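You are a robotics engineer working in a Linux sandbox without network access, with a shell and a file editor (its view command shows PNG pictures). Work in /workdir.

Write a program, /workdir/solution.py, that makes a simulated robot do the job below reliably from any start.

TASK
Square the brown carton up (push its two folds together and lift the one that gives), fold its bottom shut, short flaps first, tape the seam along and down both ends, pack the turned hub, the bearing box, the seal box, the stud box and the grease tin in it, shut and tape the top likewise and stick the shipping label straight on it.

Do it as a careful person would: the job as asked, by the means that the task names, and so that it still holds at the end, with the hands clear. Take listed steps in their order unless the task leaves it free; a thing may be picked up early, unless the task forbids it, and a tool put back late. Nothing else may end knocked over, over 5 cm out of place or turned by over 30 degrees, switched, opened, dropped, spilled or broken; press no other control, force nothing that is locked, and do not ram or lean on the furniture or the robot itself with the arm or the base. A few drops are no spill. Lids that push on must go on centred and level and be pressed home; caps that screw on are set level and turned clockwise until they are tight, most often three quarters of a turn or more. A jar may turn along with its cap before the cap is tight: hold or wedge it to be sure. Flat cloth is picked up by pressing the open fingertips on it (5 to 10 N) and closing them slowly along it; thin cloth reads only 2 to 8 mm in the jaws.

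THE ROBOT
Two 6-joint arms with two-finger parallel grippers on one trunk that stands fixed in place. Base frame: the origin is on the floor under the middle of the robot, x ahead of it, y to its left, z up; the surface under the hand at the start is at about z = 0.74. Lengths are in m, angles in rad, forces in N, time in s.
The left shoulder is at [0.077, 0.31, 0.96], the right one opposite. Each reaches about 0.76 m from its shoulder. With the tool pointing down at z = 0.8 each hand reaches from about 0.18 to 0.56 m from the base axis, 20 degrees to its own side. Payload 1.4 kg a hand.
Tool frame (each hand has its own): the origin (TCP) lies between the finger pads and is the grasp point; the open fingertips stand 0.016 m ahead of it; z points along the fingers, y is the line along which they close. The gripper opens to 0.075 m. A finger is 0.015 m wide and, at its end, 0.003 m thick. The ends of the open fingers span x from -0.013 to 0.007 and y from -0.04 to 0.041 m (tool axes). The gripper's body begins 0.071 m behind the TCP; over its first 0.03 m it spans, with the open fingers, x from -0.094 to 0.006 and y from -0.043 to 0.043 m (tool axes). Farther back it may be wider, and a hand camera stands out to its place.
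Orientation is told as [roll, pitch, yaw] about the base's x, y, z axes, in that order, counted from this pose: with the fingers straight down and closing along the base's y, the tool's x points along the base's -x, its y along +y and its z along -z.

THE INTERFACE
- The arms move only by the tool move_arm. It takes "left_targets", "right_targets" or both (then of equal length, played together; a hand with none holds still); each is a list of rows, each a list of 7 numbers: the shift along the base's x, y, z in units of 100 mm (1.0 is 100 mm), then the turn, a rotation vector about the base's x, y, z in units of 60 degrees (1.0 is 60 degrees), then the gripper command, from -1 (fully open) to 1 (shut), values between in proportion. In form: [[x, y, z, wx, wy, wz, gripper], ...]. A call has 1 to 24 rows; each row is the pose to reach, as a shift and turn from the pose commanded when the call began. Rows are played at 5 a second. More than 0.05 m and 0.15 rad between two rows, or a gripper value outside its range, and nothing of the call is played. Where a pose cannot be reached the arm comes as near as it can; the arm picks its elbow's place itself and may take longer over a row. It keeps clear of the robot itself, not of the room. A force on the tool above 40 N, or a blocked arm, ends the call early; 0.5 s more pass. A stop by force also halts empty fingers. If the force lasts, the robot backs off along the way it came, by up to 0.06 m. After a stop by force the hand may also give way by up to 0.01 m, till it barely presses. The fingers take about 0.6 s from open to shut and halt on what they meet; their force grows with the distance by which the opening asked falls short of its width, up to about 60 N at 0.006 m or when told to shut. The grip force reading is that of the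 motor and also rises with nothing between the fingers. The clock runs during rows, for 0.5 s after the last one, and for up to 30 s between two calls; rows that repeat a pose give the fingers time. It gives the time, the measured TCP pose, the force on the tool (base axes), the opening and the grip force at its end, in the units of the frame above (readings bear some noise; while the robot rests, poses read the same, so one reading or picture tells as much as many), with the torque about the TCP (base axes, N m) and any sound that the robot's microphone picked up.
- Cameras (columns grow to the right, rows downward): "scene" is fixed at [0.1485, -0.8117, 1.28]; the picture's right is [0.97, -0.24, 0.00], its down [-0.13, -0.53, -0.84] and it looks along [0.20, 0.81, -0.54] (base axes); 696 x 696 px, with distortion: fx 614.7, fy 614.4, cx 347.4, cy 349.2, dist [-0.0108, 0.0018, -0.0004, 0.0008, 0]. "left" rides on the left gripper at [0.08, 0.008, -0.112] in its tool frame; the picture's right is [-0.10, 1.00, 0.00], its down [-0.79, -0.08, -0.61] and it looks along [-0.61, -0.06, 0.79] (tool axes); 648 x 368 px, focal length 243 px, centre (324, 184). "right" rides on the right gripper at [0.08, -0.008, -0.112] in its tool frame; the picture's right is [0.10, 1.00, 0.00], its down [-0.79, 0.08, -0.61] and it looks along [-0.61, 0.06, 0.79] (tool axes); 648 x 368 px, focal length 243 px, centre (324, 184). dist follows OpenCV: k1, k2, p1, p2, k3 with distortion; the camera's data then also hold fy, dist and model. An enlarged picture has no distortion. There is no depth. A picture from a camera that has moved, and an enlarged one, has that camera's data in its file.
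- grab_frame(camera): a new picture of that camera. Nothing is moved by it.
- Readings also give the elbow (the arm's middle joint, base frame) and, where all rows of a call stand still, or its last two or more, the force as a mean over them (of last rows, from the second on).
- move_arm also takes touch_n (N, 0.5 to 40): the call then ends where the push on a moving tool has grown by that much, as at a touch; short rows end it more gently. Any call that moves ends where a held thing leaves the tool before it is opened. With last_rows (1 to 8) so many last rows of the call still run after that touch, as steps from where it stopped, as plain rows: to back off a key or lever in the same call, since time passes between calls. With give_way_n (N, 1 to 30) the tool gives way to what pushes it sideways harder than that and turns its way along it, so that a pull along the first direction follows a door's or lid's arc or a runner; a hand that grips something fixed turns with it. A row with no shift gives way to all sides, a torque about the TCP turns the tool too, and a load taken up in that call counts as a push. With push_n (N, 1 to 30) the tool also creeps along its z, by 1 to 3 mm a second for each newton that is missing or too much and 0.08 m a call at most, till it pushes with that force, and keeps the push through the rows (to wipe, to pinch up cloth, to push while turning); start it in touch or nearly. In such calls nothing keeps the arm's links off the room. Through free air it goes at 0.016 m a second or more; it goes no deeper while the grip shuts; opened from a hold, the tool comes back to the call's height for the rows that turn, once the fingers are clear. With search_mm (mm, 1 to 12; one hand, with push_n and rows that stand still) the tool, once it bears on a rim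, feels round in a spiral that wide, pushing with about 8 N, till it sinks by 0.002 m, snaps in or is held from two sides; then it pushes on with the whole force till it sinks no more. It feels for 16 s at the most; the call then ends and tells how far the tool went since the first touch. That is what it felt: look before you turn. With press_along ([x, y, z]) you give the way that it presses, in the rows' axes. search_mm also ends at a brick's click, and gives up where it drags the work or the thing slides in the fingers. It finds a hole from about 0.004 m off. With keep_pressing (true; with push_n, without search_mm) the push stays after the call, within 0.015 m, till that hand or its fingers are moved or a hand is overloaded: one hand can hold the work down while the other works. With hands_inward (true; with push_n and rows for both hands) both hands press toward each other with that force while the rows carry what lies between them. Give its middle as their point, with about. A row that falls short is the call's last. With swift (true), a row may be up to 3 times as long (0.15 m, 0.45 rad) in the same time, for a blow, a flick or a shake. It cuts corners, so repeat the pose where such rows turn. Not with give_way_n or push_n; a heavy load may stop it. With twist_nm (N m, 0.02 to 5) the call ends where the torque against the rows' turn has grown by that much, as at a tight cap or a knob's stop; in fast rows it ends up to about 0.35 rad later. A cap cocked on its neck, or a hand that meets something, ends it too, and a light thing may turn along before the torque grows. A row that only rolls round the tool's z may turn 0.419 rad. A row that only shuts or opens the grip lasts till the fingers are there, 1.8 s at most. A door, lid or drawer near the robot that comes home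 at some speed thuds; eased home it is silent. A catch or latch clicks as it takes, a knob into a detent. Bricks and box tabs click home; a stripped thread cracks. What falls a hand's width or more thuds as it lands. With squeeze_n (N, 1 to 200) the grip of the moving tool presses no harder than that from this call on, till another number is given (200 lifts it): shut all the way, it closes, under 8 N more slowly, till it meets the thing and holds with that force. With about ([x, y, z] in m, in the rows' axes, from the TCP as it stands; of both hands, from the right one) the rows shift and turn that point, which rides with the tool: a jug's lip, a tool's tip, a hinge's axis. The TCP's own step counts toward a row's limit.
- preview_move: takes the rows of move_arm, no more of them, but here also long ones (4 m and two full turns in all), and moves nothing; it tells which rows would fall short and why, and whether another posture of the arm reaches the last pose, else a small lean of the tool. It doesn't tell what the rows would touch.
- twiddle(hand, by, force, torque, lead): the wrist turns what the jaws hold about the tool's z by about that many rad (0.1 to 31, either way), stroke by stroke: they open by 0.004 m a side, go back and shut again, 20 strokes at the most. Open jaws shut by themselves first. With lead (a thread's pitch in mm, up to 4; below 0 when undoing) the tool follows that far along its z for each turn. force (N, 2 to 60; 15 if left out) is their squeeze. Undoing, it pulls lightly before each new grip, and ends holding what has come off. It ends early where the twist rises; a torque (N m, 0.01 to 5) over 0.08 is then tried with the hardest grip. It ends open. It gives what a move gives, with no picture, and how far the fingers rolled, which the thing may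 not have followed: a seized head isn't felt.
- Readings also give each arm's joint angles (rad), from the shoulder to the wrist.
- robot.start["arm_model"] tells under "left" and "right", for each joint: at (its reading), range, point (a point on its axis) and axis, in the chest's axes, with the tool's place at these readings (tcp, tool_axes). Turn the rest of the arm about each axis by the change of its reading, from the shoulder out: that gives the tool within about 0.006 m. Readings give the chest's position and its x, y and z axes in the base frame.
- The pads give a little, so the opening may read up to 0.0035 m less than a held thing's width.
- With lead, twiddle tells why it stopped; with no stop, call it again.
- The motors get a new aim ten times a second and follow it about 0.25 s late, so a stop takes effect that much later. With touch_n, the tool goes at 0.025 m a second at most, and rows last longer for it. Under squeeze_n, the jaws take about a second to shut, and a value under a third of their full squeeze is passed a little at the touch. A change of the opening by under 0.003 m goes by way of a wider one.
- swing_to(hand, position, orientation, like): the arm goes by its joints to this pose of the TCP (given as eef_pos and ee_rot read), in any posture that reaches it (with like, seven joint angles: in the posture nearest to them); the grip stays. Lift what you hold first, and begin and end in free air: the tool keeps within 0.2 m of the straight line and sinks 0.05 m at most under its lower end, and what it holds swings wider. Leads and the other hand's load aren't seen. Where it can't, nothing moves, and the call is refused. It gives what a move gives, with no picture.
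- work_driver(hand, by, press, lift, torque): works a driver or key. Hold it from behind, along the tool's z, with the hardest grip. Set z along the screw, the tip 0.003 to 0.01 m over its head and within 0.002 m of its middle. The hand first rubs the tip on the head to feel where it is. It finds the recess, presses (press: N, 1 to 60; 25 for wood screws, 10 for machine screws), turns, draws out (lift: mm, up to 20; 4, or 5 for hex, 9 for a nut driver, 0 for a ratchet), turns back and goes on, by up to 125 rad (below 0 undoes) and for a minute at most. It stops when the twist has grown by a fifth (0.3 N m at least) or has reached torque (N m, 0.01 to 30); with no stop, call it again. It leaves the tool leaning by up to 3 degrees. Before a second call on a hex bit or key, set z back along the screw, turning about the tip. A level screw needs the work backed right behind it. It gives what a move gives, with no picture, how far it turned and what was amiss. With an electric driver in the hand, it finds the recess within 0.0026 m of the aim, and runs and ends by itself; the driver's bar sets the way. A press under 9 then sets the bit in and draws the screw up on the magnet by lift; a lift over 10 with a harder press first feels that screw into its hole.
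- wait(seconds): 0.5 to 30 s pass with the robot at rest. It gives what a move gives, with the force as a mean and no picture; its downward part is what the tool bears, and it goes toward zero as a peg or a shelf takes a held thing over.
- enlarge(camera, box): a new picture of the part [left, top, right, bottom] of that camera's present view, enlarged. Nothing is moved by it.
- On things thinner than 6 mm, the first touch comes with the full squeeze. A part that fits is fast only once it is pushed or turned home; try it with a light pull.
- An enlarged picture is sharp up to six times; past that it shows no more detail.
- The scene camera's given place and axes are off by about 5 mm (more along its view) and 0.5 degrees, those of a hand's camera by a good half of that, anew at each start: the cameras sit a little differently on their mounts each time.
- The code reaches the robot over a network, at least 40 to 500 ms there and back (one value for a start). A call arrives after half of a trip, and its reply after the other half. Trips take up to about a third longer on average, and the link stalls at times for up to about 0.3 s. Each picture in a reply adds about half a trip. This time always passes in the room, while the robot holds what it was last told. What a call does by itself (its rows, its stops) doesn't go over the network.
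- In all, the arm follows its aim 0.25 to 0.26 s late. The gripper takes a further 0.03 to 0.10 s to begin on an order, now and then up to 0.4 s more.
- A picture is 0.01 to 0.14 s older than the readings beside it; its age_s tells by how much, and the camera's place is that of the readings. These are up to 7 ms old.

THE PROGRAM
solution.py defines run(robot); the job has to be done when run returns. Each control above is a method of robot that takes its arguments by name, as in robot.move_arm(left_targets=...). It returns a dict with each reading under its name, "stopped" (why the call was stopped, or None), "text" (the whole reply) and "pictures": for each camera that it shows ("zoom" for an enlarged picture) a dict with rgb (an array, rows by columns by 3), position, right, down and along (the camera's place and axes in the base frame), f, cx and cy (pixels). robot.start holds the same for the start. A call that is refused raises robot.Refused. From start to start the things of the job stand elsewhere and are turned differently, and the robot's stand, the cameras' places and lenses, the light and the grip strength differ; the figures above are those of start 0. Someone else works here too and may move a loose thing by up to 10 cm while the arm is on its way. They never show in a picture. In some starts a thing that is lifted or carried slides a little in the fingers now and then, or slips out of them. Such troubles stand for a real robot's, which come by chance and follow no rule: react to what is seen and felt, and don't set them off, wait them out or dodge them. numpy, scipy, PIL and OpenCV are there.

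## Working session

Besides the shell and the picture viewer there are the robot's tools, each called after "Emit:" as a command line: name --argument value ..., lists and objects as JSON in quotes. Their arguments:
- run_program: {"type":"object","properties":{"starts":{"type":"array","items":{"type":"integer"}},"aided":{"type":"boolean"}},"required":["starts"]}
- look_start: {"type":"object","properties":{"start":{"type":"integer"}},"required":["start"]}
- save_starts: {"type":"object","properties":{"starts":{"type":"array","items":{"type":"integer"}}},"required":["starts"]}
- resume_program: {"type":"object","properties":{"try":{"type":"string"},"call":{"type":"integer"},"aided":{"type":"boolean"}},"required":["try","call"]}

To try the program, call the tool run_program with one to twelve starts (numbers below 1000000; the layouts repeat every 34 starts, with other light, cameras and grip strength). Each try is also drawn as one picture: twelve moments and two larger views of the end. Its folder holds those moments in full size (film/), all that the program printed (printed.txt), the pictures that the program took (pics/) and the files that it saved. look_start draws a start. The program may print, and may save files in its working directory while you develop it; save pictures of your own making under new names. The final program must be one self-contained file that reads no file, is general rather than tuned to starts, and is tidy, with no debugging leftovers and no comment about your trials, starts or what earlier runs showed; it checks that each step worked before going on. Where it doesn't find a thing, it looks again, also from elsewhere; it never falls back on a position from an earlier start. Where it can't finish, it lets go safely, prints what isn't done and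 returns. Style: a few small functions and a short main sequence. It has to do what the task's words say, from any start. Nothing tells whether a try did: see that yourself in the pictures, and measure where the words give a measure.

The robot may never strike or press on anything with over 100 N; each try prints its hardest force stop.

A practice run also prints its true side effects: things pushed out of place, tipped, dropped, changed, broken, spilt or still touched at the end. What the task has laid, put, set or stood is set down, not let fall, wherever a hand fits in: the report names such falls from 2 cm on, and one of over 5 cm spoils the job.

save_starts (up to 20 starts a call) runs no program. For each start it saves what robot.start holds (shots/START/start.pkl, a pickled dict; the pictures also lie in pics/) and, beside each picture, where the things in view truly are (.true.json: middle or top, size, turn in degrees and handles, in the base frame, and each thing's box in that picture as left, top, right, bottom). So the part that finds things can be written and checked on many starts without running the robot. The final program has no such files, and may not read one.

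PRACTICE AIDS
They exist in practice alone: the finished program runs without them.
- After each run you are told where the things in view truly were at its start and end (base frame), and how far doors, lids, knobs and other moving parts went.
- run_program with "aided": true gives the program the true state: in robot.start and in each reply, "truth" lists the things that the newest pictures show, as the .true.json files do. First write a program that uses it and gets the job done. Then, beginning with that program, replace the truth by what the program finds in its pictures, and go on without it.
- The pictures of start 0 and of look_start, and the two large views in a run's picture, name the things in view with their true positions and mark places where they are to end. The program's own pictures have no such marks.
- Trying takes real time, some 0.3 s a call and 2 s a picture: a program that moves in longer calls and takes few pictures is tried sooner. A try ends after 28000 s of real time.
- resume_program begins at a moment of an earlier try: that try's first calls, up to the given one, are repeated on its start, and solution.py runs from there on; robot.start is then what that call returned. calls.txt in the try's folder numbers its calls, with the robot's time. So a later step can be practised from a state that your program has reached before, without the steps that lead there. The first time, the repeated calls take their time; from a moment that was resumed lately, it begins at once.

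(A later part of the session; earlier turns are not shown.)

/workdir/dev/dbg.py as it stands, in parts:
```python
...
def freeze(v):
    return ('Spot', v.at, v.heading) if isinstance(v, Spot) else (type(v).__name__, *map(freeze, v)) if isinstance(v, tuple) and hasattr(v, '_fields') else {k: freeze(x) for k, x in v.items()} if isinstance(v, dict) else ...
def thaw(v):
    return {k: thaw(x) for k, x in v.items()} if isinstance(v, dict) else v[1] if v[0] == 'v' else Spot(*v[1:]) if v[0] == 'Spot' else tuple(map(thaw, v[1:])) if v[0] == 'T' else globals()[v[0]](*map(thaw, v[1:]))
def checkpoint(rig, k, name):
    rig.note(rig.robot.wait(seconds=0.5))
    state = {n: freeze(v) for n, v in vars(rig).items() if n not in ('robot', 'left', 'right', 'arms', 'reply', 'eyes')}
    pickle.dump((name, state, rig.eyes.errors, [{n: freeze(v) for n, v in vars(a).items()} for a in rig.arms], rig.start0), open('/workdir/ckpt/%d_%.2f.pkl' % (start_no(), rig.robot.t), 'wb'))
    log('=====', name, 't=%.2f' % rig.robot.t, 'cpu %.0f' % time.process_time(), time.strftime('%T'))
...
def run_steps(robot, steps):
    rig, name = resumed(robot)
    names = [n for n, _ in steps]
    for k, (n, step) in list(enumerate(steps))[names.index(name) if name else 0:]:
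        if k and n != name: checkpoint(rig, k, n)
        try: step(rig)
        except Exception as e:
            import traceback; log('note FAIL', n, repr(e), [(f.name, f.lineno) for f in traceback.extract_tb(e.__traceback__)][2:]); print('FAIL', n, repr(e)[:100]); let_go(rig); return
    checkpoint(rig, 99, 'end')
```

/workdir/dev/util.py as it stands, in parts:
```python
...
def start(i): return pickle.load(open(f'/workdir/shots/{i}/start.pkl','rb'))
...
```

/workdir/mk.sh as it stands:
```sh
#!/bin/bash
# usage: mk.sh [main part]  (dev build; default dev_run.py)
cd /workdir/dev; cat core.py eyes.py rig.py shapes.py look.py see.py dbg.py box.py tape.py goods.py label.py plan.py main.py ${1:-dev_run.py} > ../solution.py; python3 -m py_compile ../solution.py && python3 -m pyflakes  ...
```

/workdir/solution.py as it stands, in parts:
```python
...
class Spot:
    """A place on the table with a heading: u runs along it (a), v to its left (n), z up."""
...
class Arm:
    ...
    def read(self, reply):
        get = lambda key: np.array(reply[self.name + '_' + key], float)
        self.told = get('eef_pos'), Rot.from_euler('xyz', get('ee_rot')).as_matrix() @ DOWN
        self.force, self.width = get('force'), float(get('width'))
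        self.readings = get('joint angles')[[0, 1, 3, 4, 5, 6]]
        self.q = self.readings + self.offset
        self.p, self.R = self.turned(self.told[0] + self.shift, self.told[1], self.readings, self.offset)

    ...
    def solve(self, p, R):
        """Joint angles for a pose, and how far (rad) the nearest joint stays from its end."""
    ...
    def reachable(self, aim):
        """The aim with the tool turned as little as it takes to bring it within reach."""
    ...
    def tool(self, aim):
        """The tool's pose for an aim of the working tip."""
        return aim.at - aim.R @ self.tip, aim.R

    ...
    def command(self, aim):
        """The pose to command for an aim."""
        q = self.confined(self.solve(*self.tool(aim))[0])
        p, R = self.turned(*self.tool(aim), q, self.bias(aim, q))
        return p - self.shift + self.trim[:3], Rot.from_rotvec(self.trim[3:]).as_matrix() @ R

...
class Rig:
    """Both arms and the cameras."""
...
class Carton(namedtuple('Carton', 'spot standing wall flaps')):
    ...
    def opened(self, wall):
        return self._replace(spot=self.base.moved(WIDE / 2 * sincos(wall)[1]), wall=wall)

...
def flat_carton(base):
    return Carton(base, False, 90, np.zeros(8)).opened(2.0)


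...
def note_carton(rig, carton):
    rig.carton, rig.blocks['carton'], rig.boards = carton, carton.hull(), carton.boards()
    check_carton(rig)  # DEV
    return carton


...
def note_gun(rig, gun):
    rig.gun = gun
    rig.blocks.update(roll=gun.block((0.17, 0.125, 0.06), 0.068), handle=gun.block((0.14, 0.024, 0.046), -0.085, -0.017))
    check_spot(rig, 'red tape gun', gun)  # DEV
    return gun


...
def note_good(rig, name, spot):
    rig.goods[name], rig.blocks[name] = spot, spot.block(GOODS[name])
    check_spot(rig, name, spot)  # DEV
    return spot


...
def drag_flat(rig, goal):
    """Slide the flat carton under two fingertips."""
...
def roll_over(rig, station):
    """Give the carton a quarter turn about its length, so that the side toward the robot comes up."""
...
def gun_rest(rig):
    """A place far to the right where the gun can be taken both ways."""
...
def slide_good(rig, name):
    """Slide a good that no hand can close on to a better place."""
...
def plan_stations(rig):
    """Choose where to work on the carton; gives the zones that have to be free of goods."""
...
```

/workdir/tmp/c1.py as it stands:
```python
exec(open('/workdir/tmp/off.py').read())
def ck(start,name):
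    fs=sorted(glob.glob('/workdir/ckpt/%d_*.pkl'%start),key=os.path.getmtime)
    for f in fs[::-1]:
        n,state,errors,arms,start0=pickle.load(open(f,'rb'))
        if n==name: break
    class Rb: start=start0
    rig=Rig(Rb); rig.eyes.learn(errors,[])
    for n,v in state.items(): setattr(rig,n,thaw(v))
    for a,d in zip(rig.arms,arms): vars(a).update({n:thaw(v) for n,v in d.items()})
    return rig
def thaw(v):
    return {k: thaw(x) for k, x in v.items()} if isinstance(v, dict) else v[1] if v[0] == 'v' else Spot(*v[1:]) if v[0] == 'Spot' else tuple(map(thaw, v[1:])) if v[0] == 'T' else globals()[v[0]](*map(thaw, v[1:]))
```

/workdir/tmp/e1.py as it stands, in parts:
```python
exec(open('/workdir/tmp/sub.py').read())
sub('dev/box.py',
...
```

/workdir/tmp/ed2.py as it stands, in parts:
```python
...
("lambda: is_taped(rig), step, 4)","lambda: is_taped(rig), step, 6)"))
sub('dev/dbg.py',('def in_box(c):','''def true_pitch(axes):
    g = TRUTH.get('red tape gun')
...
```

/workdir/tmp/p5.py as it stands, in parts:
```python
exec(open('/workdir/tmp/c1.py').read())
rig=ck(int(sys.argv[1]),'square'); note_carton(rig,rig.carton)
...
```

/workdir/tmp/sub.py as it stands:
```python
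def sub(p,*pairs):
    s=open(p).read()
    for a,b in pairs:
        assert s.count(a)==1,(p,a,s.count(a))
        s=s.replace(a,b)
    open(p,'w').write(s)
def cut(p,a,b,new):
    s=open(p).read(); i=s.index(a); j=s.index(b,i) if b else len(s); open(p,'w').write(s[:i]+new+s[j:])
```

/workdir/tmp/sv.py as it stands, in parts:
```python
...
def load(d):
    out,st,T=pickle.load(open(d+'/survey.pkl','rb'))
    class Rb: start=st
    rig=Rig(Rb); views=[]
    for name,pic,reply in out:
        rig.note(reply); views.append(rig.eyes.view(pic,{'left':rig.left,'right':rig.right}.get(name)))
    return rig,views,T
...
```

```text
    ~~~~~~~~~^^^^^^^^^^^^^^^^^^^^^^^^^^^^^^^^^^^^^^^^^^^^^^^^^^^^^^^^^^^^^^^^^
  File "solution.py", line 1253, in run_steps
    if k and n != name: checkpoint(rig, k, n)
                        ~~~~~~~~~~^^^^^^^^^^^
  File "solution.py", line 1232, in checkpoint
    pickle.dump((name, state, rig.eyes.errors, [{n: freeze(v) for n, v in vars(a).items()} for a in rig.arms], rig.start0), open('/workdir/ckpt/%d_%.2f.pkl' % (start_no(), rig.robot.t), 'wb'))
    ~~~~~~~~~~~^^^^^^^^^^^^^^^^^^^^^^^^^^^^^^^^^^^^^^^^^^^^^^^^^^^^^^^^^^^^^^^^^^^^^^^^^^^^^^^^^^^^^^^^^^^^^^^^^^^^^^^^^^^^^^^^^^^^^^^^^^^^^^^^^^^^^^^^^^^^^^^^^^^^^^^^^^^^^^^^^^^^^^^^^^^^^^^^^
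_pickle.PicklingError: Can't pickle <class '<run_path>.Block'>: import of module '<run_path>' failed

start 325: the program crashed; ended at 47 s after 22 calls; force stops 0; side effects: none; picture: runs/073_start325/film.png
truly, at the start (base frame, m): turned hub middle [0.557, -0.091, 0.755], turned -29.0 degrees; brown carton inside top [0.36, -0.175, 0.818], turned -90.0 degrees; bearing box middle [0.255, 0.256, 0.75], turned 76.0 degrees; seal box middle [0.27, 0.089, 0.751], turned 177.0 degrees; stud box middle [0.431, 0.074, 0.754], turned 144.0 degrees; grease tin middle [0.488, 0.173, 0.753], turned 130.0 degrees; shipping label middle [0.518, 0.06, 0.815], turned -90.0 degrees; brown carton front bottom flap middle [0.316, -0.175, 0.742], turned to 0.0 degrees (shut 90.0, open 0.0); brown carton left bottom flap middle [0.32, -0.145, 0.748], turned to 0.0 degrees (shut 90.0, open 0.0); brown carton back bottom flap middle [0.316, -0.325, 0.751], turned to 0.0 degrees (shut 90.0, open 0.0); brown carton left wall middle [0.4, -0.145, 0.748], turned to 2.0 degrees (shut 90.0, open 0.0); brown carton back wall middle [0.4, -0.325, 0.751], turned to 178.0 degrees (shut 90.0, open 0.0); brown carton right bottom flap middle [0.32, -0.355, 0.744], turned to -0.0 degrees (shut 90.0, open 0.0); brown carton right wall middle [0.4, -0.355, 0.744], turned to 2.0 degrees (shut 90.0, open 0.0); brown carton left top flap middle [0.48, -0.145, 0.748], turned to 0.0 degrees (shut 90.0, open 0.0); brown carton front top flap middle [0.484, -0.175, 0.742], turned to 0.0 degrees (shut 90.0, open 0.0)
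truly, at the end (base frame, m): brown carton middle [0.4, -0.175, 0.742], turned -90.0 degrees; turned hub middle [0.557, -0.091, 0.755], turned -29.0 degrees; brown carton inside top [0.36, -0.175, 0.818], turned -90.0 degrees; bearing box middle [0.255, 0.256, 0.75], turned 76.0 degrees; seal box middle [0.27, 0.089, 0.751], turned 177.0 degrees; stud box middle [0.431, 0.074, 0.754], turned 144.0 degrees; grease tin middle [0.488, 0.173, 0.753], turned 130.0 degrees; shipping label middle [0.518, 0.06, 0.815], turned -90.0 degrees; red tape gun middle [0.434, -0.566, 0.769], turned 10.0 degrees; brown carton right bottom flap middle [0.32, -0.355, 0.744], turned to -0.0 degrees (shut 90.0, open 0.0); brown carton right wall middle [0.4, -0.355, 0.744], turned to 2.0 degrees (shut 90.0, open 0.0); brown carton back bottom flap middle [0.316, -0.325, 0.751], turned to 0.0 degrees (shut 90.0, open 0.0); brown carton back wall middle [0.4, -0.325, 0.751], turned to 178.0 degrees (shut 90.0, open 0.0); brown carton right top flap middle [0.48, -0.355, 0.744], turned to -0.0 degrees (shut 90.0, open 0.0); label feeder middle [0.551, 0.06, 0.777], turned -90.0 degrees; brown carton back top flap middle [0.484, -0.325, 0.751], turned to 0.0 degrees (shut 90.0, open 0.0)
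truly, parts that move: brown carton front bottom flap turns from 90 (shut) to 0 (open) degrees: 0 at the start, 0 to 0 on the way, 0 at the end; brown carton left bottom flap turns from 90 (shut) to 0 (open) degrees: 0 at the start, 0 to 0 on the way, 0 at the end; brown carton back bottom flap turns from 90 (shut) to 0 (open) degrees: 0 at the start, 0 to 0 on the way, 0 at the end; brown carton left wall turns from 90 (shut) to 0 (open) degrees: 2 at the start, 2 to 2 on the way, 2 at the end; brown carton back wall turns from 90 (shut) to 0 (open) degrees: 178 at the start, 178 to 178 on the way, 178 at the end; brown carton right bottom flap turns from 90 (shut) to 0 (open) degrees: -0 at the start, -0 to -0 on the way, -0 at the end; brown carton right wall turns from 90 (shut) to 0 (open) degrees: 2 at the start, 2 to 2 on the way, 2 at the end; brown carton left top flap turns from 90 (shut) to 0 (open) degrees: 0 at the start, 0 to 0 on the way, 0 at the end
Traceback (most recent call last):
  File "solution.py", line 2464, in run
    run_steps(robot, list(zip(NAMES, [step for _, step in STEPS] + [let_go])))
    ~~~~~~~~~^^^^^^^^^^^^^^^^^^^^^^^^^^^^^^^^^^^^^^^^^^^^^^^^^^^^^^^^^^^^^^^^^
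  File "solution.py", line 1253, in run_steps
    if k and n != name: checkpoint(rig, k, n)
                        ~~~~~~~~~~^^^^^^^^^^^
  File "solution.py", line 1232, in checkpoint
    pickle.dump((name, state, rig.eyes.errors, [{n: freeze(v) for n, v in vars(a).items()} for a in rig.arms], rig.start0), open('/workdir/ckpt/%d_%.2f.pkl' % (start_no(), rig.robot.t), 'wb'))
    ~~~~~~~~~~~^^^^^^^^^^^^^^^^^^^^^^^^^^^^^^^^^^^^^^^^^^^^^^^^^^^^^^^^^^^^^^^^^^^^^^^^^^^^^^^^^^^^^^^^^^^^^^^^^^^^^^^^^^^^^^^^^^^^^^^^^^^^^^^^^^^^^^^^^^^^^^^^^^^^^^^^^^^^^^^^^^^^^^^^^^^^^^^^^
_pickle.PicklingError: Can't pickle <class '<run_path>.Block'>: import of module '<run_path>' failed

start 326: the program crashed; ended at 43 s after 22 calls; force stops 0; side effects: none; picture: runs/073_start326/film.png
truly, at the start (base frame, m): brown carton middle [0.499, -0.267, 0.742], turned -80.0 degrees; turned hub middle [0.631, 0.13, 0.755], turned -32.0 degrees; brown carton inside top [0.46, -0.274, 0.818], turned -80.0 degrees; bearing box middle [0.393, -0.032, 0.75], turned -70.0 degrees; seal box middle [0.451, 0.218, 0.751], turned -168.0 degrees; stud box middle [0.49, -0.05, 0.754], turned -127.0 degrees; grease tin middle [0.489, 0.056, 0.753], turned -107.0 degrees; shipping label middle [0.599, -0.015, 0.815], turned -97.0 degrees; brown carton left bottom flap middle [0.415, -0.251, 0.748], turned to 0.0 degrees (shut 90.0, open 0.0); brown carton front bottom flap middle [0.416, -0.282, 0.742], turned to 0.0 degrees (shut 90.0, open 0.0); brown carton left wall middle [0.493, -0.237, 0.748], turned to 2.0 degrees (shut 90.0, open 0.0); brown carton back bottom flap middle [0.442, -0.429, 0.751], turned to 0.0 degrees (shut 90.0, open 0.0); brown carton right bottom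 flap middle [0.451, -0.458, 0.744], turned to -0.0 degrees (shut 90.0, open 0.0); brown carton left top flap middle [0.572, -0.223, 0.748], turned to 0.0 degrees (shut 90.0, open 0.0); brown carton back wall middle [0.525, -0.415, 0.751], turned to 178.0 degrees (shut 90.0, open 0.0); brown carton front top flap middle [0.581, -0.252, 0.742], turned to 0.0 degrees (shut 90.0, open 0.0)
truly, at the end (base frame, m): brown carton middle [0.499, -0.267, 0.742], turned -80.0 degrees; turned hub middle [0.631, 0.13, 0.755], turned -32.0 degrees; brown carton inside top [0.46, -0.274, 0.818], turned -80.0 degrees; bearing box middle [0.393, -0.032, 0.75], turned -70.0 degrees; seal box middle [0.451, 0.218, 0.751], turned -168.0 degrees; stud box middle [0.49, -0.05, 0.754], turned -127.0 degrees; grease tin middle [0.489, 0.056, 0.753], turned -107.0 degrees; shipping label middle [0.599, -0.015, 0.815], turned -97.0 degrees; brown carton back bottom flap middle [0.442, -0.429, 0.751], turned to 0.0 degrees (shut 90.0, open 0.0); brown carton right bottom flap middle [0.451, -0.458, 0.744], turned to -0.0 degrees (shut 90.0, open 0.0); brown carton back wall middle [0.525, -0.415, 0.751], turned to 178.0 degrees (shut 90.0, open 0.0); brown carton right wall middle [0.53, -0.444, 0.744], turned to 2.0 degrees (shut 90.0, open 0.0); brown carton front bottom flap middle [0.416, -0.282, 0.742], turned to 0.0 degrees (shut 90.0, open 0.0); brown carton left bottom flap middle [0.415, -0.251, 0.748], turned to 0.0 degrees (shut 90.0, open 0.0); brown carton right top flap middle [0.609, -0.43, 0.744], turned to -0.0 degrees (shut 90.0, open 0.0); brown carton back top flap middle [0.607, -0.4, 0.751], turned to 0.0 degrees (shut 90.0, open 0.0)
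truly, parts that move: brown carton left bottom flap turns from 90 (shut) to 0 (open) degrees: 0 at the start, 0 to 0 on the way, 0 at the end; brown carton front bottom flap turns from 90 (shut) to 0 (open) degrees: 0 at the start, 0 to 0 on the way, 0 at the end; brown carton left wall turns from 90 (shut) to 0 (open) degrees: 2 at the start, 2 to 2 on the way, 2 at the end; brown carton back bottom flap turns from 90 (shut) to 0 (open) degrees: 0 at the start, 0 to 0 on the way, 0 at the end; brown carton right bottom flap turns from 90 (shut) to 0 (open) degrees: -0 at the start, -0 to -0 on the way, -0 at the end; brown carton left top flap turns from 90 (shut) to 0 (open) degrees: 0 at the start, 0 to 0 on the way, 0 at the end; brown carton back wall turns from 90 (shut) to 0 (open) degrees: 178 at the start, 178 to 178 on the way, 178 at the end; brown carton front top flap turns from 90 (shut) to 0 (open) degrees: 0 at the start, 0 to 0 on the way, 0 at the end
Traceback (most recent call last):
  File "solution.py", line 2464, in run
    run_steps(robot, list(zip(NAMES, [step for _, step in STEPS] + [let_go])))
    ~~~~~~~~~^^^^^^^^^^^^^^^^^^^^^^^^^^^^^^^^^^^^^^^^^^^^^^^^^^^^^^^^^^^^^^^^^
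  File "solution.py", line 1253, in run_steps
    if k and n != name: checkpoint(rig, k, n)
                        ~~~~~~~~~~^^^^^^^^^^^
  File "solution.py", line 1232, in checkpoint
    pickle.dump((name, state, rig.eyes.errors, [{n: freeze(v) for n, v in vars(a).items()} for a in rig.arms], rig.start0), open('/workdir/ckpt/%d_%.2f.pkl' % (start_no(), rig.robot.t), 'wb'))
    ~~~~~~~~~~~^^^^^^^^^^^^^^^^^^^^^^^^^^^^^^^^^^^^^^^^^^^^^^^^^^^^^^^^^^^^^^^^^^^^^^^^^^^^^^^^^^^^^^^^^^^^^^^^^^^^^^^^^^^^^^^^^^^^^^^^^^^^^^^^^^^^^^^^^^^^^^^^^^^^^^^^^^^^^^^^^^^^^^^^^^^^^^^^^
_pickle.PicklingError: Can't pickle <class '<run_path>.Block'>: import of module '<run_path>' failed

start 327: the program crashed; ended at 49 s after 22 calls; force stops 0; side effects: none; picture: runs/073_start327/film.png
truly, at the start (base frame, m): brown carton middle [0.407, -0.202, 0.742], turned -76.0 degrees; turned hub middle [0.374, -0.011, 0.755], turned -5.0 degrees; brown carton inside top [0.369, -0.211, 0.818], turned -76.0 degrees; bearing box middle [0.269, -0.052, 0.75], turned 72.0 degrees; seal box middle [0.356, 0.095, 0.751], turned 14.0 degrees; stud box middle [0.496, 0.227, 0.754], turned 43.0 degrees; grease tin middle [0.358, 0.172, 0.753], turned -173.0 degrees; shipping label middle [0.471, 0.008, 0.815], turned -88.0 degrees; brown carton left bottom flap middle [0.323, -0.192, 0.748], turned to 0.0 degrees (shut 90.0, open 0.0); brown carton front bottom flap middle [0.326, -0.222, 0.742], turned to 0.0 degrees (shut 90.0, open 0.0); brown carton left wall middle [0.4, -0.173, 0.748], turned to 2.0 degrees (shut 90.0, open 0.0); label feeder middle [0.503, 0.009, 0.777], turned -88.0 degrees; brown carton left top flap middle [0.478, -0.154, 0.748], turned to 0.0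 degrees (shut 90.0, open 0.0); brown carton back bottom flap middle [0.361, -0.368, 0.751], turned to 0.0 degrees (shut 90.0, open 0.0); brown carton front top flap middle [0.489, -0.182, 0.742], turned to 0.0 degrees (shut 90.0, open 0.0); brown carton back wall middle [0.443, -0.348, 0.751], turned to 178.0 degrees (shut 90.0, open 0.0)
truly, at the end (base frame, m): brown carton middle [0.407, -0.202, 0.742], turned -76.0 degrees; turned hub middle [0.374, -0.011, 0.755], turned -5.0 degrees; brown carton inside top [0.369, -0.211, 0.818], turned -76.0 degrees; bearing box middle [0.269, -0.052, 0.75], turned 72.0 degrees; seal box middle [0.356, 0.095, 0.751], turned 14.0 degrees; stud box middle [0.496, 0.227, 0.754], turned 43.0 degrees; grease tin middle [0.358, 0.172, 0.753], turned -173.0 degrees; shipping label middle [0.471, 0.008, 0.815], turned -88.0 degrees; brown carton right bottom flap middle [0.372, -0.396, 0.744], turned to -0.0 degrees (shut 90.0, open 0.0); brown carton back bottom flap middle [0.361, -0.368, 0.751], turned to 0.0 degrees (shut 90.0, open 0.0); red tape gun middle [0.465, -0.589, 0.769], turned 16.0 degrees; brown carton right wall middle [0.45, -0.377, 0.744], turned to 2.0 degrees (shut 90.0, open 0.0); brown carton back wall middle [0.443, -0.348, 0.751], turned to 178.0 degrees (shut 90.0, open 0.0); brown carton right top flap middle [0.527, -0.358, 0.744], turned to -0.0 degrees (shut 90.0, open 0.0); label feeder middle [0.503, 0.009, 0.777], turned -88.0 degrees; brown carton back top flap middle [0.524, -0.328, 0.751], turned to 0.0 degrees (shut 90.0, open 0.0)
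truly, parts that move: brown carton left bottom flap turns from 90 (shut) to 0 (open) degrees: 0 at the start, 0 to 0 on the way, 0 at the end; brown carton front bottom flap turns from 90 (shut) to 0 (open) degrees: 0 at the start, 0 to 0 on the way, 0 at the end; brown carton left wall turns from 90 (shut) to 0 (open) degrees: 2 at the start, 2 to 2 on the way, 2 at the end; brown carton left top flap turns from 90 (shut) to 0 (open) degrees: 0 at the start, 0 to 0 on the way, 0 at the end; brown carton back bottom flap turns from 90 (shut) to 0 (open) degrees: 0 at the start, 0 to 0 on the way, 0 at the end; brown carton front top flap turns from 90 (shut) to 0 (open) degrees: 0 at the start, 0 to 0 on the way, 0 at the end; brown carton back wall turns from 90 (shut) to 0 (open) degrees: 178 at the start, 178 to 178 on the way, 178 at the end; brown carton right bottom flap turns from 90 (shut) to 0 (open) degrees: -0 at the start, -0 to -0 on the way, -0 at the end
Traceback (most recent call last):
  File "solution.py", line 2464, in run
    run_steps(robot, list(zip(NAMES, [step for _, step in STEPS] + [let_go])))
    ~~~~~~~~~^^^^^^^^^^^^^^^^^^^^^^^^^^^^^^^^^^^^^^^^^^^^^^^^^^^^^^^^^^^^^^^^^
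  File "solution.py", line 1253, in run_steps
    if k and n != name: checkpoint(rig, k, n)
                        ~~~~~~~~~~^^^^^^^^^^^
  File "solution.py", line 1232, in checkpoint
    pickle.dump((name, state, rig.eyes.errors, [{n: freeze(v) for n, v in vars(a).items()} for a in rig.arms], rig.start0), open('/workdir/ckpt/%d_%.2f.pkl' % (start_no(), rig.robot.t), 'wb'))
    ~~~~~~~~~~~^^^^^^^^^^^^^^^^^^^^^^^^^^^^^^^^^^^^^^^^^^^^^^^^^^^^^^^^^^^^^^^^^^^^^^^^^^^^^^^^^^^^^^^^^^^^^^^^^^^^^^^^^^^^^^^^^^^^^^^^^^^^^^^^^^^^^^^^^^^^^^^^^^^^^^^^^^^^^^^^^^^^^^^^^^^^^^^^^
_pickle.PicklingError: Can't pickle <class '<run_path>.Block'>: import of module '<run_path>' failed

start 328: the program crashed; ended at 41 s after 22 calls; force stops 0; side effects: none; picture: runs/073_start328/film.png
truly, at the start (base frame, m): brown carton middle [0.48, -0.3, 0.742], turned -101.0 degrees; turned hub middle [0.488, 0.021, 0.755], turned 80.0 degrees; brown carton inside top [0.441, -0.292, 0.818], turned -101.0 degrees; bearing box middle [0.382, -0.009, 0.75], turned 71.0 degrees; seal box middle [0.405, 0.1, 0.751], turned -3.0 degrees; stud box middle [0.429, -0.116, 0.754], turned -43.0 degrees; grease tin middle [0.621, 0.025, 0.753], turned 108.0 degrees; shipping label middle [0.612, -0.092, 0.815], turned -88.0 degrees; brown carton front bottom flap middle [0.398, -0.284, 0.742], turned to 0.0 degrees (shut 90.0, open 0.0); brown carton left bottom flap middle [0.407, -0.255, 0.748], turned to 0.0 degrees (shut 90.0, open 0.0); brown carton back bottom flap middle [0.369, -0.431, 0.751], turned to 0.0 degrees (shut 90.0, open 0.0); brown carton right bottom flap middle [0.367, -0.461, 0.744], turned to -0.0 degrees (shut 90.0, open 0.0); brown carton left wall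 middle [0.486, -0.27, 0.748], turned to 2.0 degrees (shut 90.0, open 0.0); brown carton back wall middle [0.451, -0.447, 0.751], turned to 178.0 degrees (shut 90.0, open 0.0); brown carton right wall middle [0.445, -0.477, 0.744], turned to 2.0 degrees (shut 90.0, open 0.0); brown carton left top flap middle [0.564, -0.286, 0.748], turned to 0.0 degrees (shut 90.0, open 0.0)
truly, at the end (base frame, m): brown carton middle [0.48, -0.3, 0.742], turned -101.0 degrees; turned hub middle [0.488, 0.021, 0.755], turned 80.0 degrees; brown carton inside top [0.441, -0.292, 0.818], turned -101.0 degrees; bearing box middle [0.382, -0.009, 0.75], turned 71.0 degrees; seal box middle [0.405, 0.1, 0.751], turned -3.0 degrees; stud box middle [0.429, -0.116, 0.754], turned -43.0 degrees; grease tin middle [0.621, 0.025, 0.753], turned 108.0 degrees; shipping label middle [0.612, -0.092, 0.815], turned -88.0 degrees; brown carton back bottom flap middle [0.369, -0.431, 0.751], turned to 0.0 degrees (shut 90.0, open 0.0); brown carton right bottom flap middle [0.367, -0.461, 0.744], turned to -0.0 degrees (shut 90.0, open 0.0); brown carton back wall middle [0.451, -0.447, 0.751], turned to 178.0 degrees (shut 90.0, open 0.0); brown carton right wall middle [0.445, -0.477, 0.744], turned to 2.0 degrees (shut 90.0, open 0.0); brown carton right top flap middle [0.524, -0.492, 0.744], turned to -0.0 degrees (shut 90.0, open 0.0); brown carton back top flap middle [0.533, -0.463, 0.751], turned to 0.0 degrees (shut 90.0, open 0.0); brown carton front bottom flap middle [0.398, -0.284, 0.742], turned to 0.0 degrees (shut 90.0, open 0.0); brown carton left bottom flap middle [0.407, -0.255, 0.748], turned to 0.0 degrees (shut 90.0, open 0.0)
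truly, parts that move: brown carton front bottom flap turns from 90 (shut) to 0 (open) degrees: 0 at the start, 0 to 0 on the way, 0 at the end; brown carton left bottom flap turns from 90 (shut) to 0 (open) degrees: 0 at the start, 0 to 0 on the way, 0 at the end; brown carton back bottom flap turns from 90 (shut) to 0 (open) degrees: 0 at the start, 0 to 0 on the way, 0 at the end; brown carton right bottom flap turns from 90 (shut) to 0 (open) degrees: -0 at the start, -0 to -0 on the way, -0 at the end; brown carton left wall turns from 90 (shut) to 0 (open) degrees: 2 at the start, 2 to 2 on the way, 2 at the end; brown carton back wall turns from 90 (shut) to 0 (open) degrees: 178 at the start, 178 to 178 on the way, 178 at the end; brown carton right wall turns from 90 (shut) to 0 (open) degrees: 2 at the start, 2 to 2 on the way, 2 at the end; brown carton left top flap turns from 90 (shut) to 0 (open) degrees: 0 at the start, 0 to 0 on the way, 0 at the end
Traceback (most recent call last):
  File "solution.py", line 2464, in run
    run_steps(robot, list(zip(NAMES, [step for _, step in STEPS] + [let_go])))
    ~~~~~~~~~^^^^^^^^^^^^^^^^^^^^^^^^^^^^^^^^^^^^^^^^^^^^^^^^^^^^^^^^^^^^^^^^^
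  File "solution.py", line 1253, in run_steps
    if k and n != name: checkpoint(rig, k, n)
                        ~~~~~~~~~~^^^^^^^^^^^
  File "solution.py", line 1232, in checkpoint
    pickle.dump((name, state, rig.eyes.errors, [{n: freeze(v) for n, v in vars(a).items()} for a in rig.arms], rig.start0), open('/workdir/ckpt/%d_%.2f.pkl' % (start_no(), rig.robot.t), 'wb'))
    ~~~~~~~~~~~^^^^^^^^^^^^^^^^^^^^^^^^^^^^^^^^^^^^^^^^^^^^^^^^^^^^^^^^^^^^^^^^^^^^^^^^^^^^^^^^^^^^^^^^^^^^^^^^^^^^^^^^^^^^^^^^^^^^^^^^^^^^^^^^^^^^^^^^^^^^^^^^^^^^^^^^^^^^^^^^^^^^^^^^^^^^^^^^^
_pickle.PicklingError: Can't pickle <class '<run_path>.Block'>: import of module '<run_path>' failed

start 329: the program crashed; ended at 50 s after 22 calls; force stops 0; side effects: none; picture: runs/073_start329/film.png
truly, at the start (base frame, m): brown carton middle [0.474, -0.109, 0.742], turned -97.0 degrees; turned hub middle [0.505, 0.188, 0.755], turned 17.0 degrees; brown carton inside top [0.435, -0.104, 0.818], turned -97.0 degrees; bearing box middle [0.313, 0.044, 0.75], turned -51.0 degrees; seal box middle [0.394, 0.201, 0.751], turned -96.0 degrees; stud box middle [0.455, 0.097, 0.754], turned 57.0 degrees; grease tin middle [0.474, 0.32, 0.753], turned -84.0 degrees; shipping label middle [0.584, 0.057, 0.815], turned -91.0 degrees; brown carton front bottom flap middle [0.391, -0.098, 0.742], turned to 0.0 degrees (shut 90.0, open 0.0); brown carton left bottom flap middle [0.399, -0.069, 0.748], turned to 0.0 degrees (shut 90.0, open 0.0); brown carton back bottom flap middle [0.372, -0.247, 0.751], turned to 0.0 degrees (shut 90.0, open 0.0); brown carton left wall middle [0.478, -0.079, 0.748], turned to 2.0 degrees (shut 90.0, open 0.0); brown carton right bottom flap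 middle [0.372, -0.277, 0.744], turned to -0.0 degrees (shut 90.0, open 0.0); brown carton back wall middle [0.455, -0.258, 0.751], turned to 178.0 degrees (shut 90.0, open 0.0); brown carton left top flap middle [0.557, -0.089, 0.748], turned to 0.0 degrees (shut 90.0, open 0.0); brown carton front top flap middle [0.557, -0.119, 0.742], turned to 0.0 degrees (shut 90.0, open 0.0)
truly, at the end (base frame, m): brown carton middle [0.474, -0.109, 0.742], turned -97.0 degrees; turned hub middle [0.505, 0.188, 0.755], turned 17.0 degrees; brown carton inside top [0.435, -0.104, 0.818], turned -97.0 degrees; bearing box middle [0.313, 0.044, 0.75], turned -51.0 degrees; seal box middle [0.394, 0.201, 0.751], turned -96.0 degrees; stud box middle [0.455, 0.097, 0.754], turned 57.0 degrees; grease tin middle [0.474, 0.32, 0.753], turned -84.0 degrees; shipping label middle [0.584, 0.057, 0.815], turned -91.0 degrees; red tape gun middle [0.501, -0.512, 0.769], turned 23.0 degrees; brown carton right bottom flap middle [0.372, -0.277, 0.744], turned to -0.0 degrees (shut 90.0, open 0.0); brown carton back bottom flap middle [0.372, -0.247, 0.751], turned to 0.0 degrees (shut 90.0, open 0.0); brown carton back wall middle [0.455, -0.258, 0.751], turned to 178.0 degrees (shut 90.0, open 0.0); brown carton right top flap middle [0.531, -0.298, 0.744], turned to -0.0 degrees (shut 90.0, open 0.0); label feeder middle [0.617, 0.057, 0.777], turned -91.0 degrees; brown carton back top flap middle [0.538, -0.268, 0.751], turned to 0.0 degrees (shut 90.0, open 0.0); brown carton left bottom flap middle [0.399, -0.069, 0.748], turned to 0.0 degrees (shut 90.0, open 0.0)
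truly, parts that move: brown carton front bottom flap turns from 90 (shut) to 0 (open) degrees: 0 at the start, 0 to 0 on the way, 0 at the end; brown carton left bottom flap turns from 90 (shut) to 0 (open) degrees: 0 at the start, 0 to 0 on the way, 0 at the end; brown carton back bottom flap turns from 90 (shut) to 0 (open) degrees: 0 at the start, 0 to 0 on the way, 0 at the end; brown carton left wall turns from 90 (shut) to 0 (open) degrees: 2 at the start, 2 to 2 on the way, 2 at the end; brown carton right bottom flap turns from 90 (shut) to 0 (open) degrees: -0 at the start, -0 to -0 on the way, -0 at the end; brown carton back wall turns from 90 (shut) to 0 (open) degrees: 178 at the start, 178 to 178 on the way, 178 at the end; brown carton left top flap turns from 90 (shut) to 0 (open) degrees: 0 at the start, 0 to 0 on the way, 0 at the end; brown carton front top flap turns from 90 (shut) to 0 (open) degrees: 0 at the start, 0 to 0 on the way, 0 at the end
Traceback (most recent call last):
  File "solution.py", line 2464, in run
    run_steps(robot, list(zip(NAMES, [step for _, step in STEPS] + [let_go])))
    ~~~~~~~~~^^^^^^^^^^^^^^^^^^^^^^^^^^^^^^^^^^^^^^^^^^^^^^^^^^^^^^^^^^^^^^^^^
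  File "solution.py", line 1253, in run_steps
    if k and n != name: checkpoint(rig, k, n)
                        ~~~~~~~~~~^^^^^^^^^^^
  File "solution.py", line 1232, in checkpoint
    pickle.dump((name, state, rig.eyes.errors, [{n: freeze(v) for n, v in vars(a).items()} for a in rig.arms], rig.start0), open('/workdir/ckpt/%d_%.2f.pkl' % (start_no(), rig.robot.t), 'wb'))
    ~~~~~~~~~~~^^^^^^^^^^^^^^^^^^^^^^^^^^^^^^^^^^^^^^^^^^^^^^^^^^^^^^^^^^^^^^^^^^^^^^^^^^^^^^^^^^^^^^^^^^^^^^^^^^^^^^^^^^^^^^^^^^^^^^^^^^^^^^^^^^^^^^^^^^^^^^^^^^^^^^^^^^^^^^^^^^^^^^^^^^^^^^^^^
_pickle.PicklingError: Can't pickle <class '<run_path>.Block'>: import of module '<run_path>' failed

start 330: the program crashed; ended at 43 s after 22 calls; force stops 0; side effects: none; picture: runs/073_start330/film.png
truly, at the start (base frame, m): brown carton middle [0.454, -0.247, 0.742], turned -83.0 degrees; turned hub middle [0.556, 0.134, 0.755], turned 178.0 degrees; brown carton inside top [0.415, -0.252, 0.818], turned -83.0 degrees; bearing box middle [0.408, -0.052, 0.75], turned 77.0 degrees; seal box middle [0.382, 0.078, 0.751], turned -90.0 degrees; stud box middle [0.5, 0.004, 0.754], turned 82.0 degrees; grease tin middle [0.465, 0.123, 0.753], turned -36.0 degrees; shipping label middle [0.588, -0.038, 0.815], turned -87.0 degrees; brown carton left bottom flap middle [0.371, -0.227, 0.748], turned to 0.0 degrees (shut 90.0, open 0.0); brown carton front bottom flap middle [0.371, -0.257, 0.742], turned to 0.0 degrees (shut 90.0, open 0.0); brown carton left wall middle [0.45, -0.217, 0.748], turned to 2.0 degrees (shut 90.0, open 0.0); brown carton back bottom flap middle [0.39, -0.406, 0.751], turned to 0.0 degrees (shut 90.0, open 0.0); brown carton right bottom flap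 middle [0.397, -0.436, 0.744], turned to -0.0 degrees (shut 90.0, open 0.0); brown carton back wall middle [0.473, -0.396, 0.751], turned to 178.0 degrees (shut 90.0, open 0.0); brown carton left top flap middle [0.53, -0.207, 0.748], turned to 0.0 degrees (shut 90.0, open 0.0); brown carton front top flap middle [0.537, -0.237, 0.742], turned to 0.0 degrees (shut 90.0, open 0.0)
truly, at the end (base frame, m): brown carton middle [0.454, -0.247, 0.742], turned -83.0 degrees; turned hub middle [0.556, 0.134, 0.755], turned 178.0 degrees; brown carton inside top [0.415, -0.252, 0.818], turned -83.0 degrees; bearing box middle [0.408, -0.052, 0.75], turned 77.0 degrees; seal box middle [0.382, 0.078, 0.751], turned -90.0 degrees; stud box middle [0.5, 0.004, 0.754], turned 82.0 degrees; grease tin middle [0.465, 0.123, 0.753], turned -36.0 degrees; shipping label middle [0.588, -0.038, 0.815], turned -87.0 degrees; brown carton back bottom flap middle [0.39, -0.406, 0.751], turned to 0.0 degrees (shut 90.0, open 0.0); brown carton right bottom flap middle [0.397, -0.436, 0.744], turned to -0.0 degrees (shut 90.0, open 0.0); brown carton right wall middle [0.477, -0.426, 0.744], turned to 2.0 degrees (shut 90.0, open 0.0); brown carton back wall middle [0.473, -0.396, 0.751], turned to 178.0 degrees (shut 90.0, open 0.0); brown carton right top flap middle [0.556, -0.416, 0.744], turned to -0.0 degrees (shut 90.0, open 0.0); brown carton back top flap middle [0.556, -0.385, 0.751], turned to 0.0 degrees (shut 90.0, open 0.0); brown carton front bottom flap middle [0.371, -0.257, 0.742], turned to 0.0 degrees (shut 90.0, open 0.0); red tape gun middle [0.532, -0.665, 0.769], turned -7.0 degrees
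truly, parts that move: brown carton left bottom flap turns from 90 (shut) to 0 (open) degrees: 0 at the start, 0 to 0 on the way, 0 at the end; brown carton front bottom flap turns from 90 (shut) to 0 (open) degrees: 0 at the start, 0 to 0 on the way, 0 at the end; brown carton left wall turns from 90 (shut) to 0 (open) degrees: 2 at the start, 2 to 2 on the way, 2 at the end; brown carton back bottom flap turns from 90 (shut) to 0 (open) degrees: 0 at the start, 0 to 0 on the way, 0 at the end; brown carton right bottom flap turns from 90 (shut) to 0 (open) degrees: -0 at the start, -0 to -0 on the way, -0 at the end; brown carton back wall turns from 90 (shut) to 0 (open) degrees: 178 at the start, 178 to 178 on the way, 178 at the end; brown carton left top flap turns from 90 (shut) to 0 (open) degrees: 0 at the start, 0 to 0 on the way, 0 at the end; brown carton front top flap turns from 90 (shut) to 0 (open) degrees: 0 at the start, 0 to 0 on the way, 0 at the end
Traceback (most recent call last):
  File "solution.py", line 2464, in run
    run_steps(robot, list(zip(NAMES, [step for _, step in STEPS] + [let_go])))
    ~~~~~~~~~^^^^^^^^^^^^^^^^^^^^^^^^^^^^^^^^^^^^^^^^^^^^^^^^^^^^^^^^^^^^^^^^^
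  File "solution.py", line 1253, in run_steps
    if k and n != name: checkpoint(rig, k, n)
                        ~~~~~~~~~~^^^^^^^^^^^
  File "solution.py", line 1232, in checkpoint
    pickle.dump((name, state, rig.eyes.errors, [{n: freeze(v) for n, v in vars(a).items()} for a in rig.arms], rig.start0), open('/workdir/ckpt/%d_%.2f.pkl' % (start_no(), rig.robot.t), 'wb'))
    ~~~~~~~~~~~^^^^^^^^^^^^^^^^^^^^^^^^^^^^^^^^^^^^^^^^^^^^^^^^^^^^^^^^^^^^^^^^^^^^^^^^^^^^^^^^^^^^^^^^^^^^^^^^^^^^^^^^^^^^^^^^^^^^^^^^^^^^^^^^^^^^^^^^^^^^^^^^^^^^^^^^^^^^^^^^^^^^^^^^^^^^^^^^^
_pickle.PicklingError: Can't pickle <class '<run_path>.Block'>: import of module '<run_path>' failed

start 334: the program crashed; ended at 47 s after 22 calls; force stops 0; side effects: none; picture: runs/073_start334/film.png
truly, at the start (base frame, m): brown carton middle [0.5, -0.175, 0.742], turned -90.0 degrees; turned hub middle [0.536, 0.127, 0.755], turned 151.0 degrees; brown carton inside top [0.46, -0.175, 0.818], turned -90.0 degrees; bearing box middle [0.668, -0.048, 0.75], turned 24.0 degrees; seal box middle [0.427, 0.252, 0.751], turned -83.0 degrees; stud box middle [0.533, 0.028, 0.754], turned -86.0 degrees; grease tin middle [0.391, 0.077, 0.753], turned 5.0 degrees; shipping label middle [0.618, 0.06, 0.815], turned -90.0 degrees; brown carton left bottom flap middle [0.42, -0.145, 0.748], turned to 0.0 degrees (shut 90.0, open 0.0); brown carton front bottom flap middle [0.416, -0.175, 0.742], turned to 0.0 degrees (shut 90.0, open 0.0); brown carton back bottom flap middle [0.416, -0.325, 0.751], turned to 0.0 degrees (shut 90.0, open 0.0); brown carton left wall middle [0.5, -0.145, 0.748], turned to 2.0 degrees (shut 90.0, open 0.0); brown carton right bottom flap middle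 [0.42, -0.355, 0.744], turned to -0.0 degrees (shut 90.0, open 0.0); brown carton back wall middle [0.5, -0.325, 0.751], turned to 178.0 degrees (shut 90.0, open 0.0); brown carton right wall middle [0.5, -0.355, 0.744], turned to 2.0 degrees (shut 90.0, open 0.0); brown carton left top flap middle [0.58, -0.145, 0.748], turned to 0.0 degrees (shut 90.0, open 0.0)
truly, at the end (base frame, m): brown carton middle [0.5, -0.175, 0.742], turned -90.0 degrees; turned hub middle [0.536, 0.127, 0.755], turned 151.0 degrees; brown carton inside top [0.46, -0.175, 0.818], turned -90.0 degrees; bearing box middle [0.668, -0.048, 0.75], turned 24.0 degrees; seal box middle [0.427, 0.252, 0.751], turned -83.0 degrees; stud box middle [0.533, 0.028, 0.754], turned -86.0 degrees; grease tin middle [0.391, 0.077, 0.753], turned 5.0 degrees; shipping label middle [0.618, 0.06, 0.815], turned -90.0 degrees; brown carton right bottom flap middle [0.42, -0.355, 0.744], turned to -0.0 degrees (shut 90.0, open 0.0); brown carton back bottom flap middle [0.416, -0.325, 0.751], turned to 0.0 degrees (shut 90.0, open 0.0); red tape gun middle [0.534, -0.566, 0.769], turned 10.0 degrees; brown carton right wall middle [0.5, -0.355, 0.744], turned to 2.0 degrees (shut 90.0, open 0.0); brown carton back wall middle [0.5, -0.325, 0.751], turned to 178.0 degrees (shut 90.0, open 0.0); brown carton right top flap middle [0.58, -0.355, 0.744], turned to -0.0 degrees (shut 90.0, open 0.0); brown carton back top flap middle [0.584, -0.325, 0.751], turned to 0.0 degrees (shut 90.0, open 0.0); label feeder middle [0.651, 0.06, 0.777], turned -90.0 degrees
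truly, parts that move: brown carton left bottom flap turns from 90 (shut) to 0 (open) degrees: 0 at the start, 0 to 0 on the way, 0 at the end; brown carton front bottom flap turns from 90 (shut) to 0 (open) degrees: 0 at the start, 0 to 0 on the way, 0 at the end; brown carton back bottom flap turns from 90 (shut) to 0 (open) degrees: 0 at the start, 0 to 0 on the way, 0 at the end; brown carton left wall turns from 90 (shut) to 0 (open) degrees: 2 at the start, 2 to 2 on the way, 2 at the end; brown carton right bottom flap turns from 90 (shut) to 0 (open) degrees: -0 at the start, -0 to -0 on the way, -0 at the end; brown carton back wall turns from 90 (shut) to 0 (open) degrees: 178 at the start, 178 to 178 on the way, 178 at the end; brown carton right wall turns from 90 (shut) to 0 (open) degrees: 2 at the start, 2 to 2 on the way, 2 at the end; brown carton left top flap turns from 90 (shut) to 0 (open) degrees: 0 at the start, 0 to 0 on the way, 0 at the end
Traceback (most recent call last):
  File "solution.py", line 2464, in run
    run_steps(robot, list(zip(NAMES, [step for _, step in STEPS] + [let_go])))
    ~~~~~~~~~^^^^^^^^^^^^^^^^^^^^^^^^^^^^^^^^^^^^^^^^^^^^^^^^^^^^^^^^^^^^^^^^^
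  File "solution.py", line 1253, in run_steps
    if k and n != name: checkpoint(rig, k, n)
                        ~~~~~~~~~~^^^^^^^^^^^
  File "solution.py", line 1232, in checkpoint
    pickle.dump((name, state, rig.eyes.errors, [{n: freeze(v) for n, v in vars(a).items()} for a in rig.arms], rig.start0), open('/workdir/ckpt/%d_%.2f.pkl' % (start_no(), rig.robot.t), 'wb'))
    ~~~~~~~~~~~^^^^^^^^^^^^^^^^^^^^^^^^^^^^^^^^^^^^^^^^^^^^^^^^^^^^^^^^^^^^^^^^^^^^^^^^^^^^^^^^^^^^^^^^^^^^^^^^^^^^^^^^^^^^^^^^^^^^^^^^^^^^^^^^^^^^^^^^^^^^^^^^^^^^^^^^^^^^^^^^^^^^^^^^^^^^^^^^^
_pickle.PicklingError: Can't pickle <class '<run_path>.Block'>: import of module '<run_path>' failed
```

```bash
cd /workdir; python3 - <<'E'
exec(open('/workdir/tmp/sub.py').read())
sub('dev/dbg.py',("""    return ('Spot', v.at, v.heading) if isinstance(v, Spot) else""","""    return ('L', *map(freeze, v)) if isinstance(v, list) else ('Spot', v.at, v.heading) if isinstance(v, Spot) else"""),
("""else v[1] if v[0] == 'v' else Spot""","""else v[1] if v[0] == 'v' else list(map(thaw, v[1:])) if v[0] == 'L' else Spot"""),
("        if k and n != name: checkpoint(rig, k, n)\n","        try:\n            if k and n != name: checkpoint(rig, k, n)\n        except Exception as e: log('===== ', n, 'ckpt failed', repr(e))\n"),
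("    checkpoint(rig, 99, 'end')","    try: checkpoint(rig, 99, 'end')\n    except Exception: log('===== end')"))
sub('tmp/c1.py',("""else v[1] if v[0] == 'v' else Spot""","""else v[1] if v[0] == 'v' else list(map(thaw, v[1:])) if v[0] == 'L' else Spot"""))
E
rm -f ckpt/30[89]_* ckpt/31[025]_* ckpt/32[5-9]_* ckpt/33[04]_*; rm -rf runs/073_*; ./mk.sh; cat > tmp/t1.py <<'E'
import os; os.chdir('/workdir/tmp')
src=open('/workdir/solution.py').read(); exec(src)
st=pickle.load(open('/workdir/shots/4/start.pkl','rb'))
class Rb: start=st
rig=Rig(Rb); note_carton(rig,flat_carton(Spot((.45,-.2),-90))); rig.slides.append((np.eye(3),Spot((0,0),0)))
state = {n: freeze(v) for n, v in vars(rig).items() if n not in ('robot', 'left', 'right', 'arms', 'reply', 'eyes')}
b=pickle.dumps(state); print(b'Block' in b, b'__main__' in b, type(thaw(state['boards'])[0]), thaw(state['slides']))
E
python3 tmp/t1.py; python3 - <<'E'
import ast,builtins
src=open('/workdir/solution.py').read(); t=ast.parse(src)
names={n.id for n in ast.walk(t) if isinstance(n,ast.Name) and isinstance(n.ctx,ast.Load)}
defs={n.id for n in ast.walk(t) if isinstance(n,ast.Name) and not isinstance(n.ctx,ast.Load)}|{n.name for n in ast.walk(t) if isinstance(n,(ast.FunctionDef,ast.ClassDef))}|{a.arg for a in ast.walk(t) if isinstance(a,ast.arg)}|{(a.asname or a.name) for n in ast.walk(t) if isinstance(n,(ast.Import,ast.ImportFrom)) for a in n.names}|{n.name for n in ast.walk(t) if isinstance(n,ast.ExceptHandler)}
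print(names-defs-set(dir(builtins)))
E
cat > tmp/t2.py <<'E'
exec(open('/workdir/tmp/c1.py').read())
# dry run of the changed motion code with a fake robot that goes where it is told
rig=ck(276,'room'); note_carton(rig,rig.carton); rig.gun_rest=gun_rest(rig); note_gun(rig,rig.gun_rest); plan_stations(rig)
def play(aims,**o):
    for a,v in aims.items():
        for x in v: a.command(a.reachable(x))
        a.aim=a.reachable(v[-1]); a.p,a.R=a.tool(a.aim); a.q=a.solve(a.p,a.R)[0]
rig.play=play; shot=lambda *a:None
see_good=lambda rig,n,g,a: note_good(rig,n,g); see_carton=lambda rig,*g: note_carton(rig,g[0] if g else rig.carton)
log=print
slide_good(rig,'stud box'); note_good(rig,'stud box',Spot((.668,-.498),94)); slide_good(rig,'stud box')
drag_flat(rig,rig.opening); note_carton(rig,rig.carton.opened(90)); roll_over(rig,rig.folding); print('ok')
E
OMP_NUM_THREADS=1 python3 tmp/t2.py
```

```text
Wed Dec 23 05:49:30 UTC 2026
True False <class '__main__.Block'> [(array([[1., 0., 0.],
       [0., 1., 0.],
       [0., 0., 1.]]), <__main__.Spot object at 0x7f639db0f2f0>)]
set()
move slide right stud box [ 0.645 -0.266  0.74 ] 38.0 0.07
move slide right stud box [ 0.628 -0.429  0.74 ] 38.0 -0.02
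carry [(-72.5, 60, 45), (62.5, 60, -45)] 0.11 bow 0
carry [(0, 55, 45), (80.0, 50, -45)] 0.15 bow 0
ok
```

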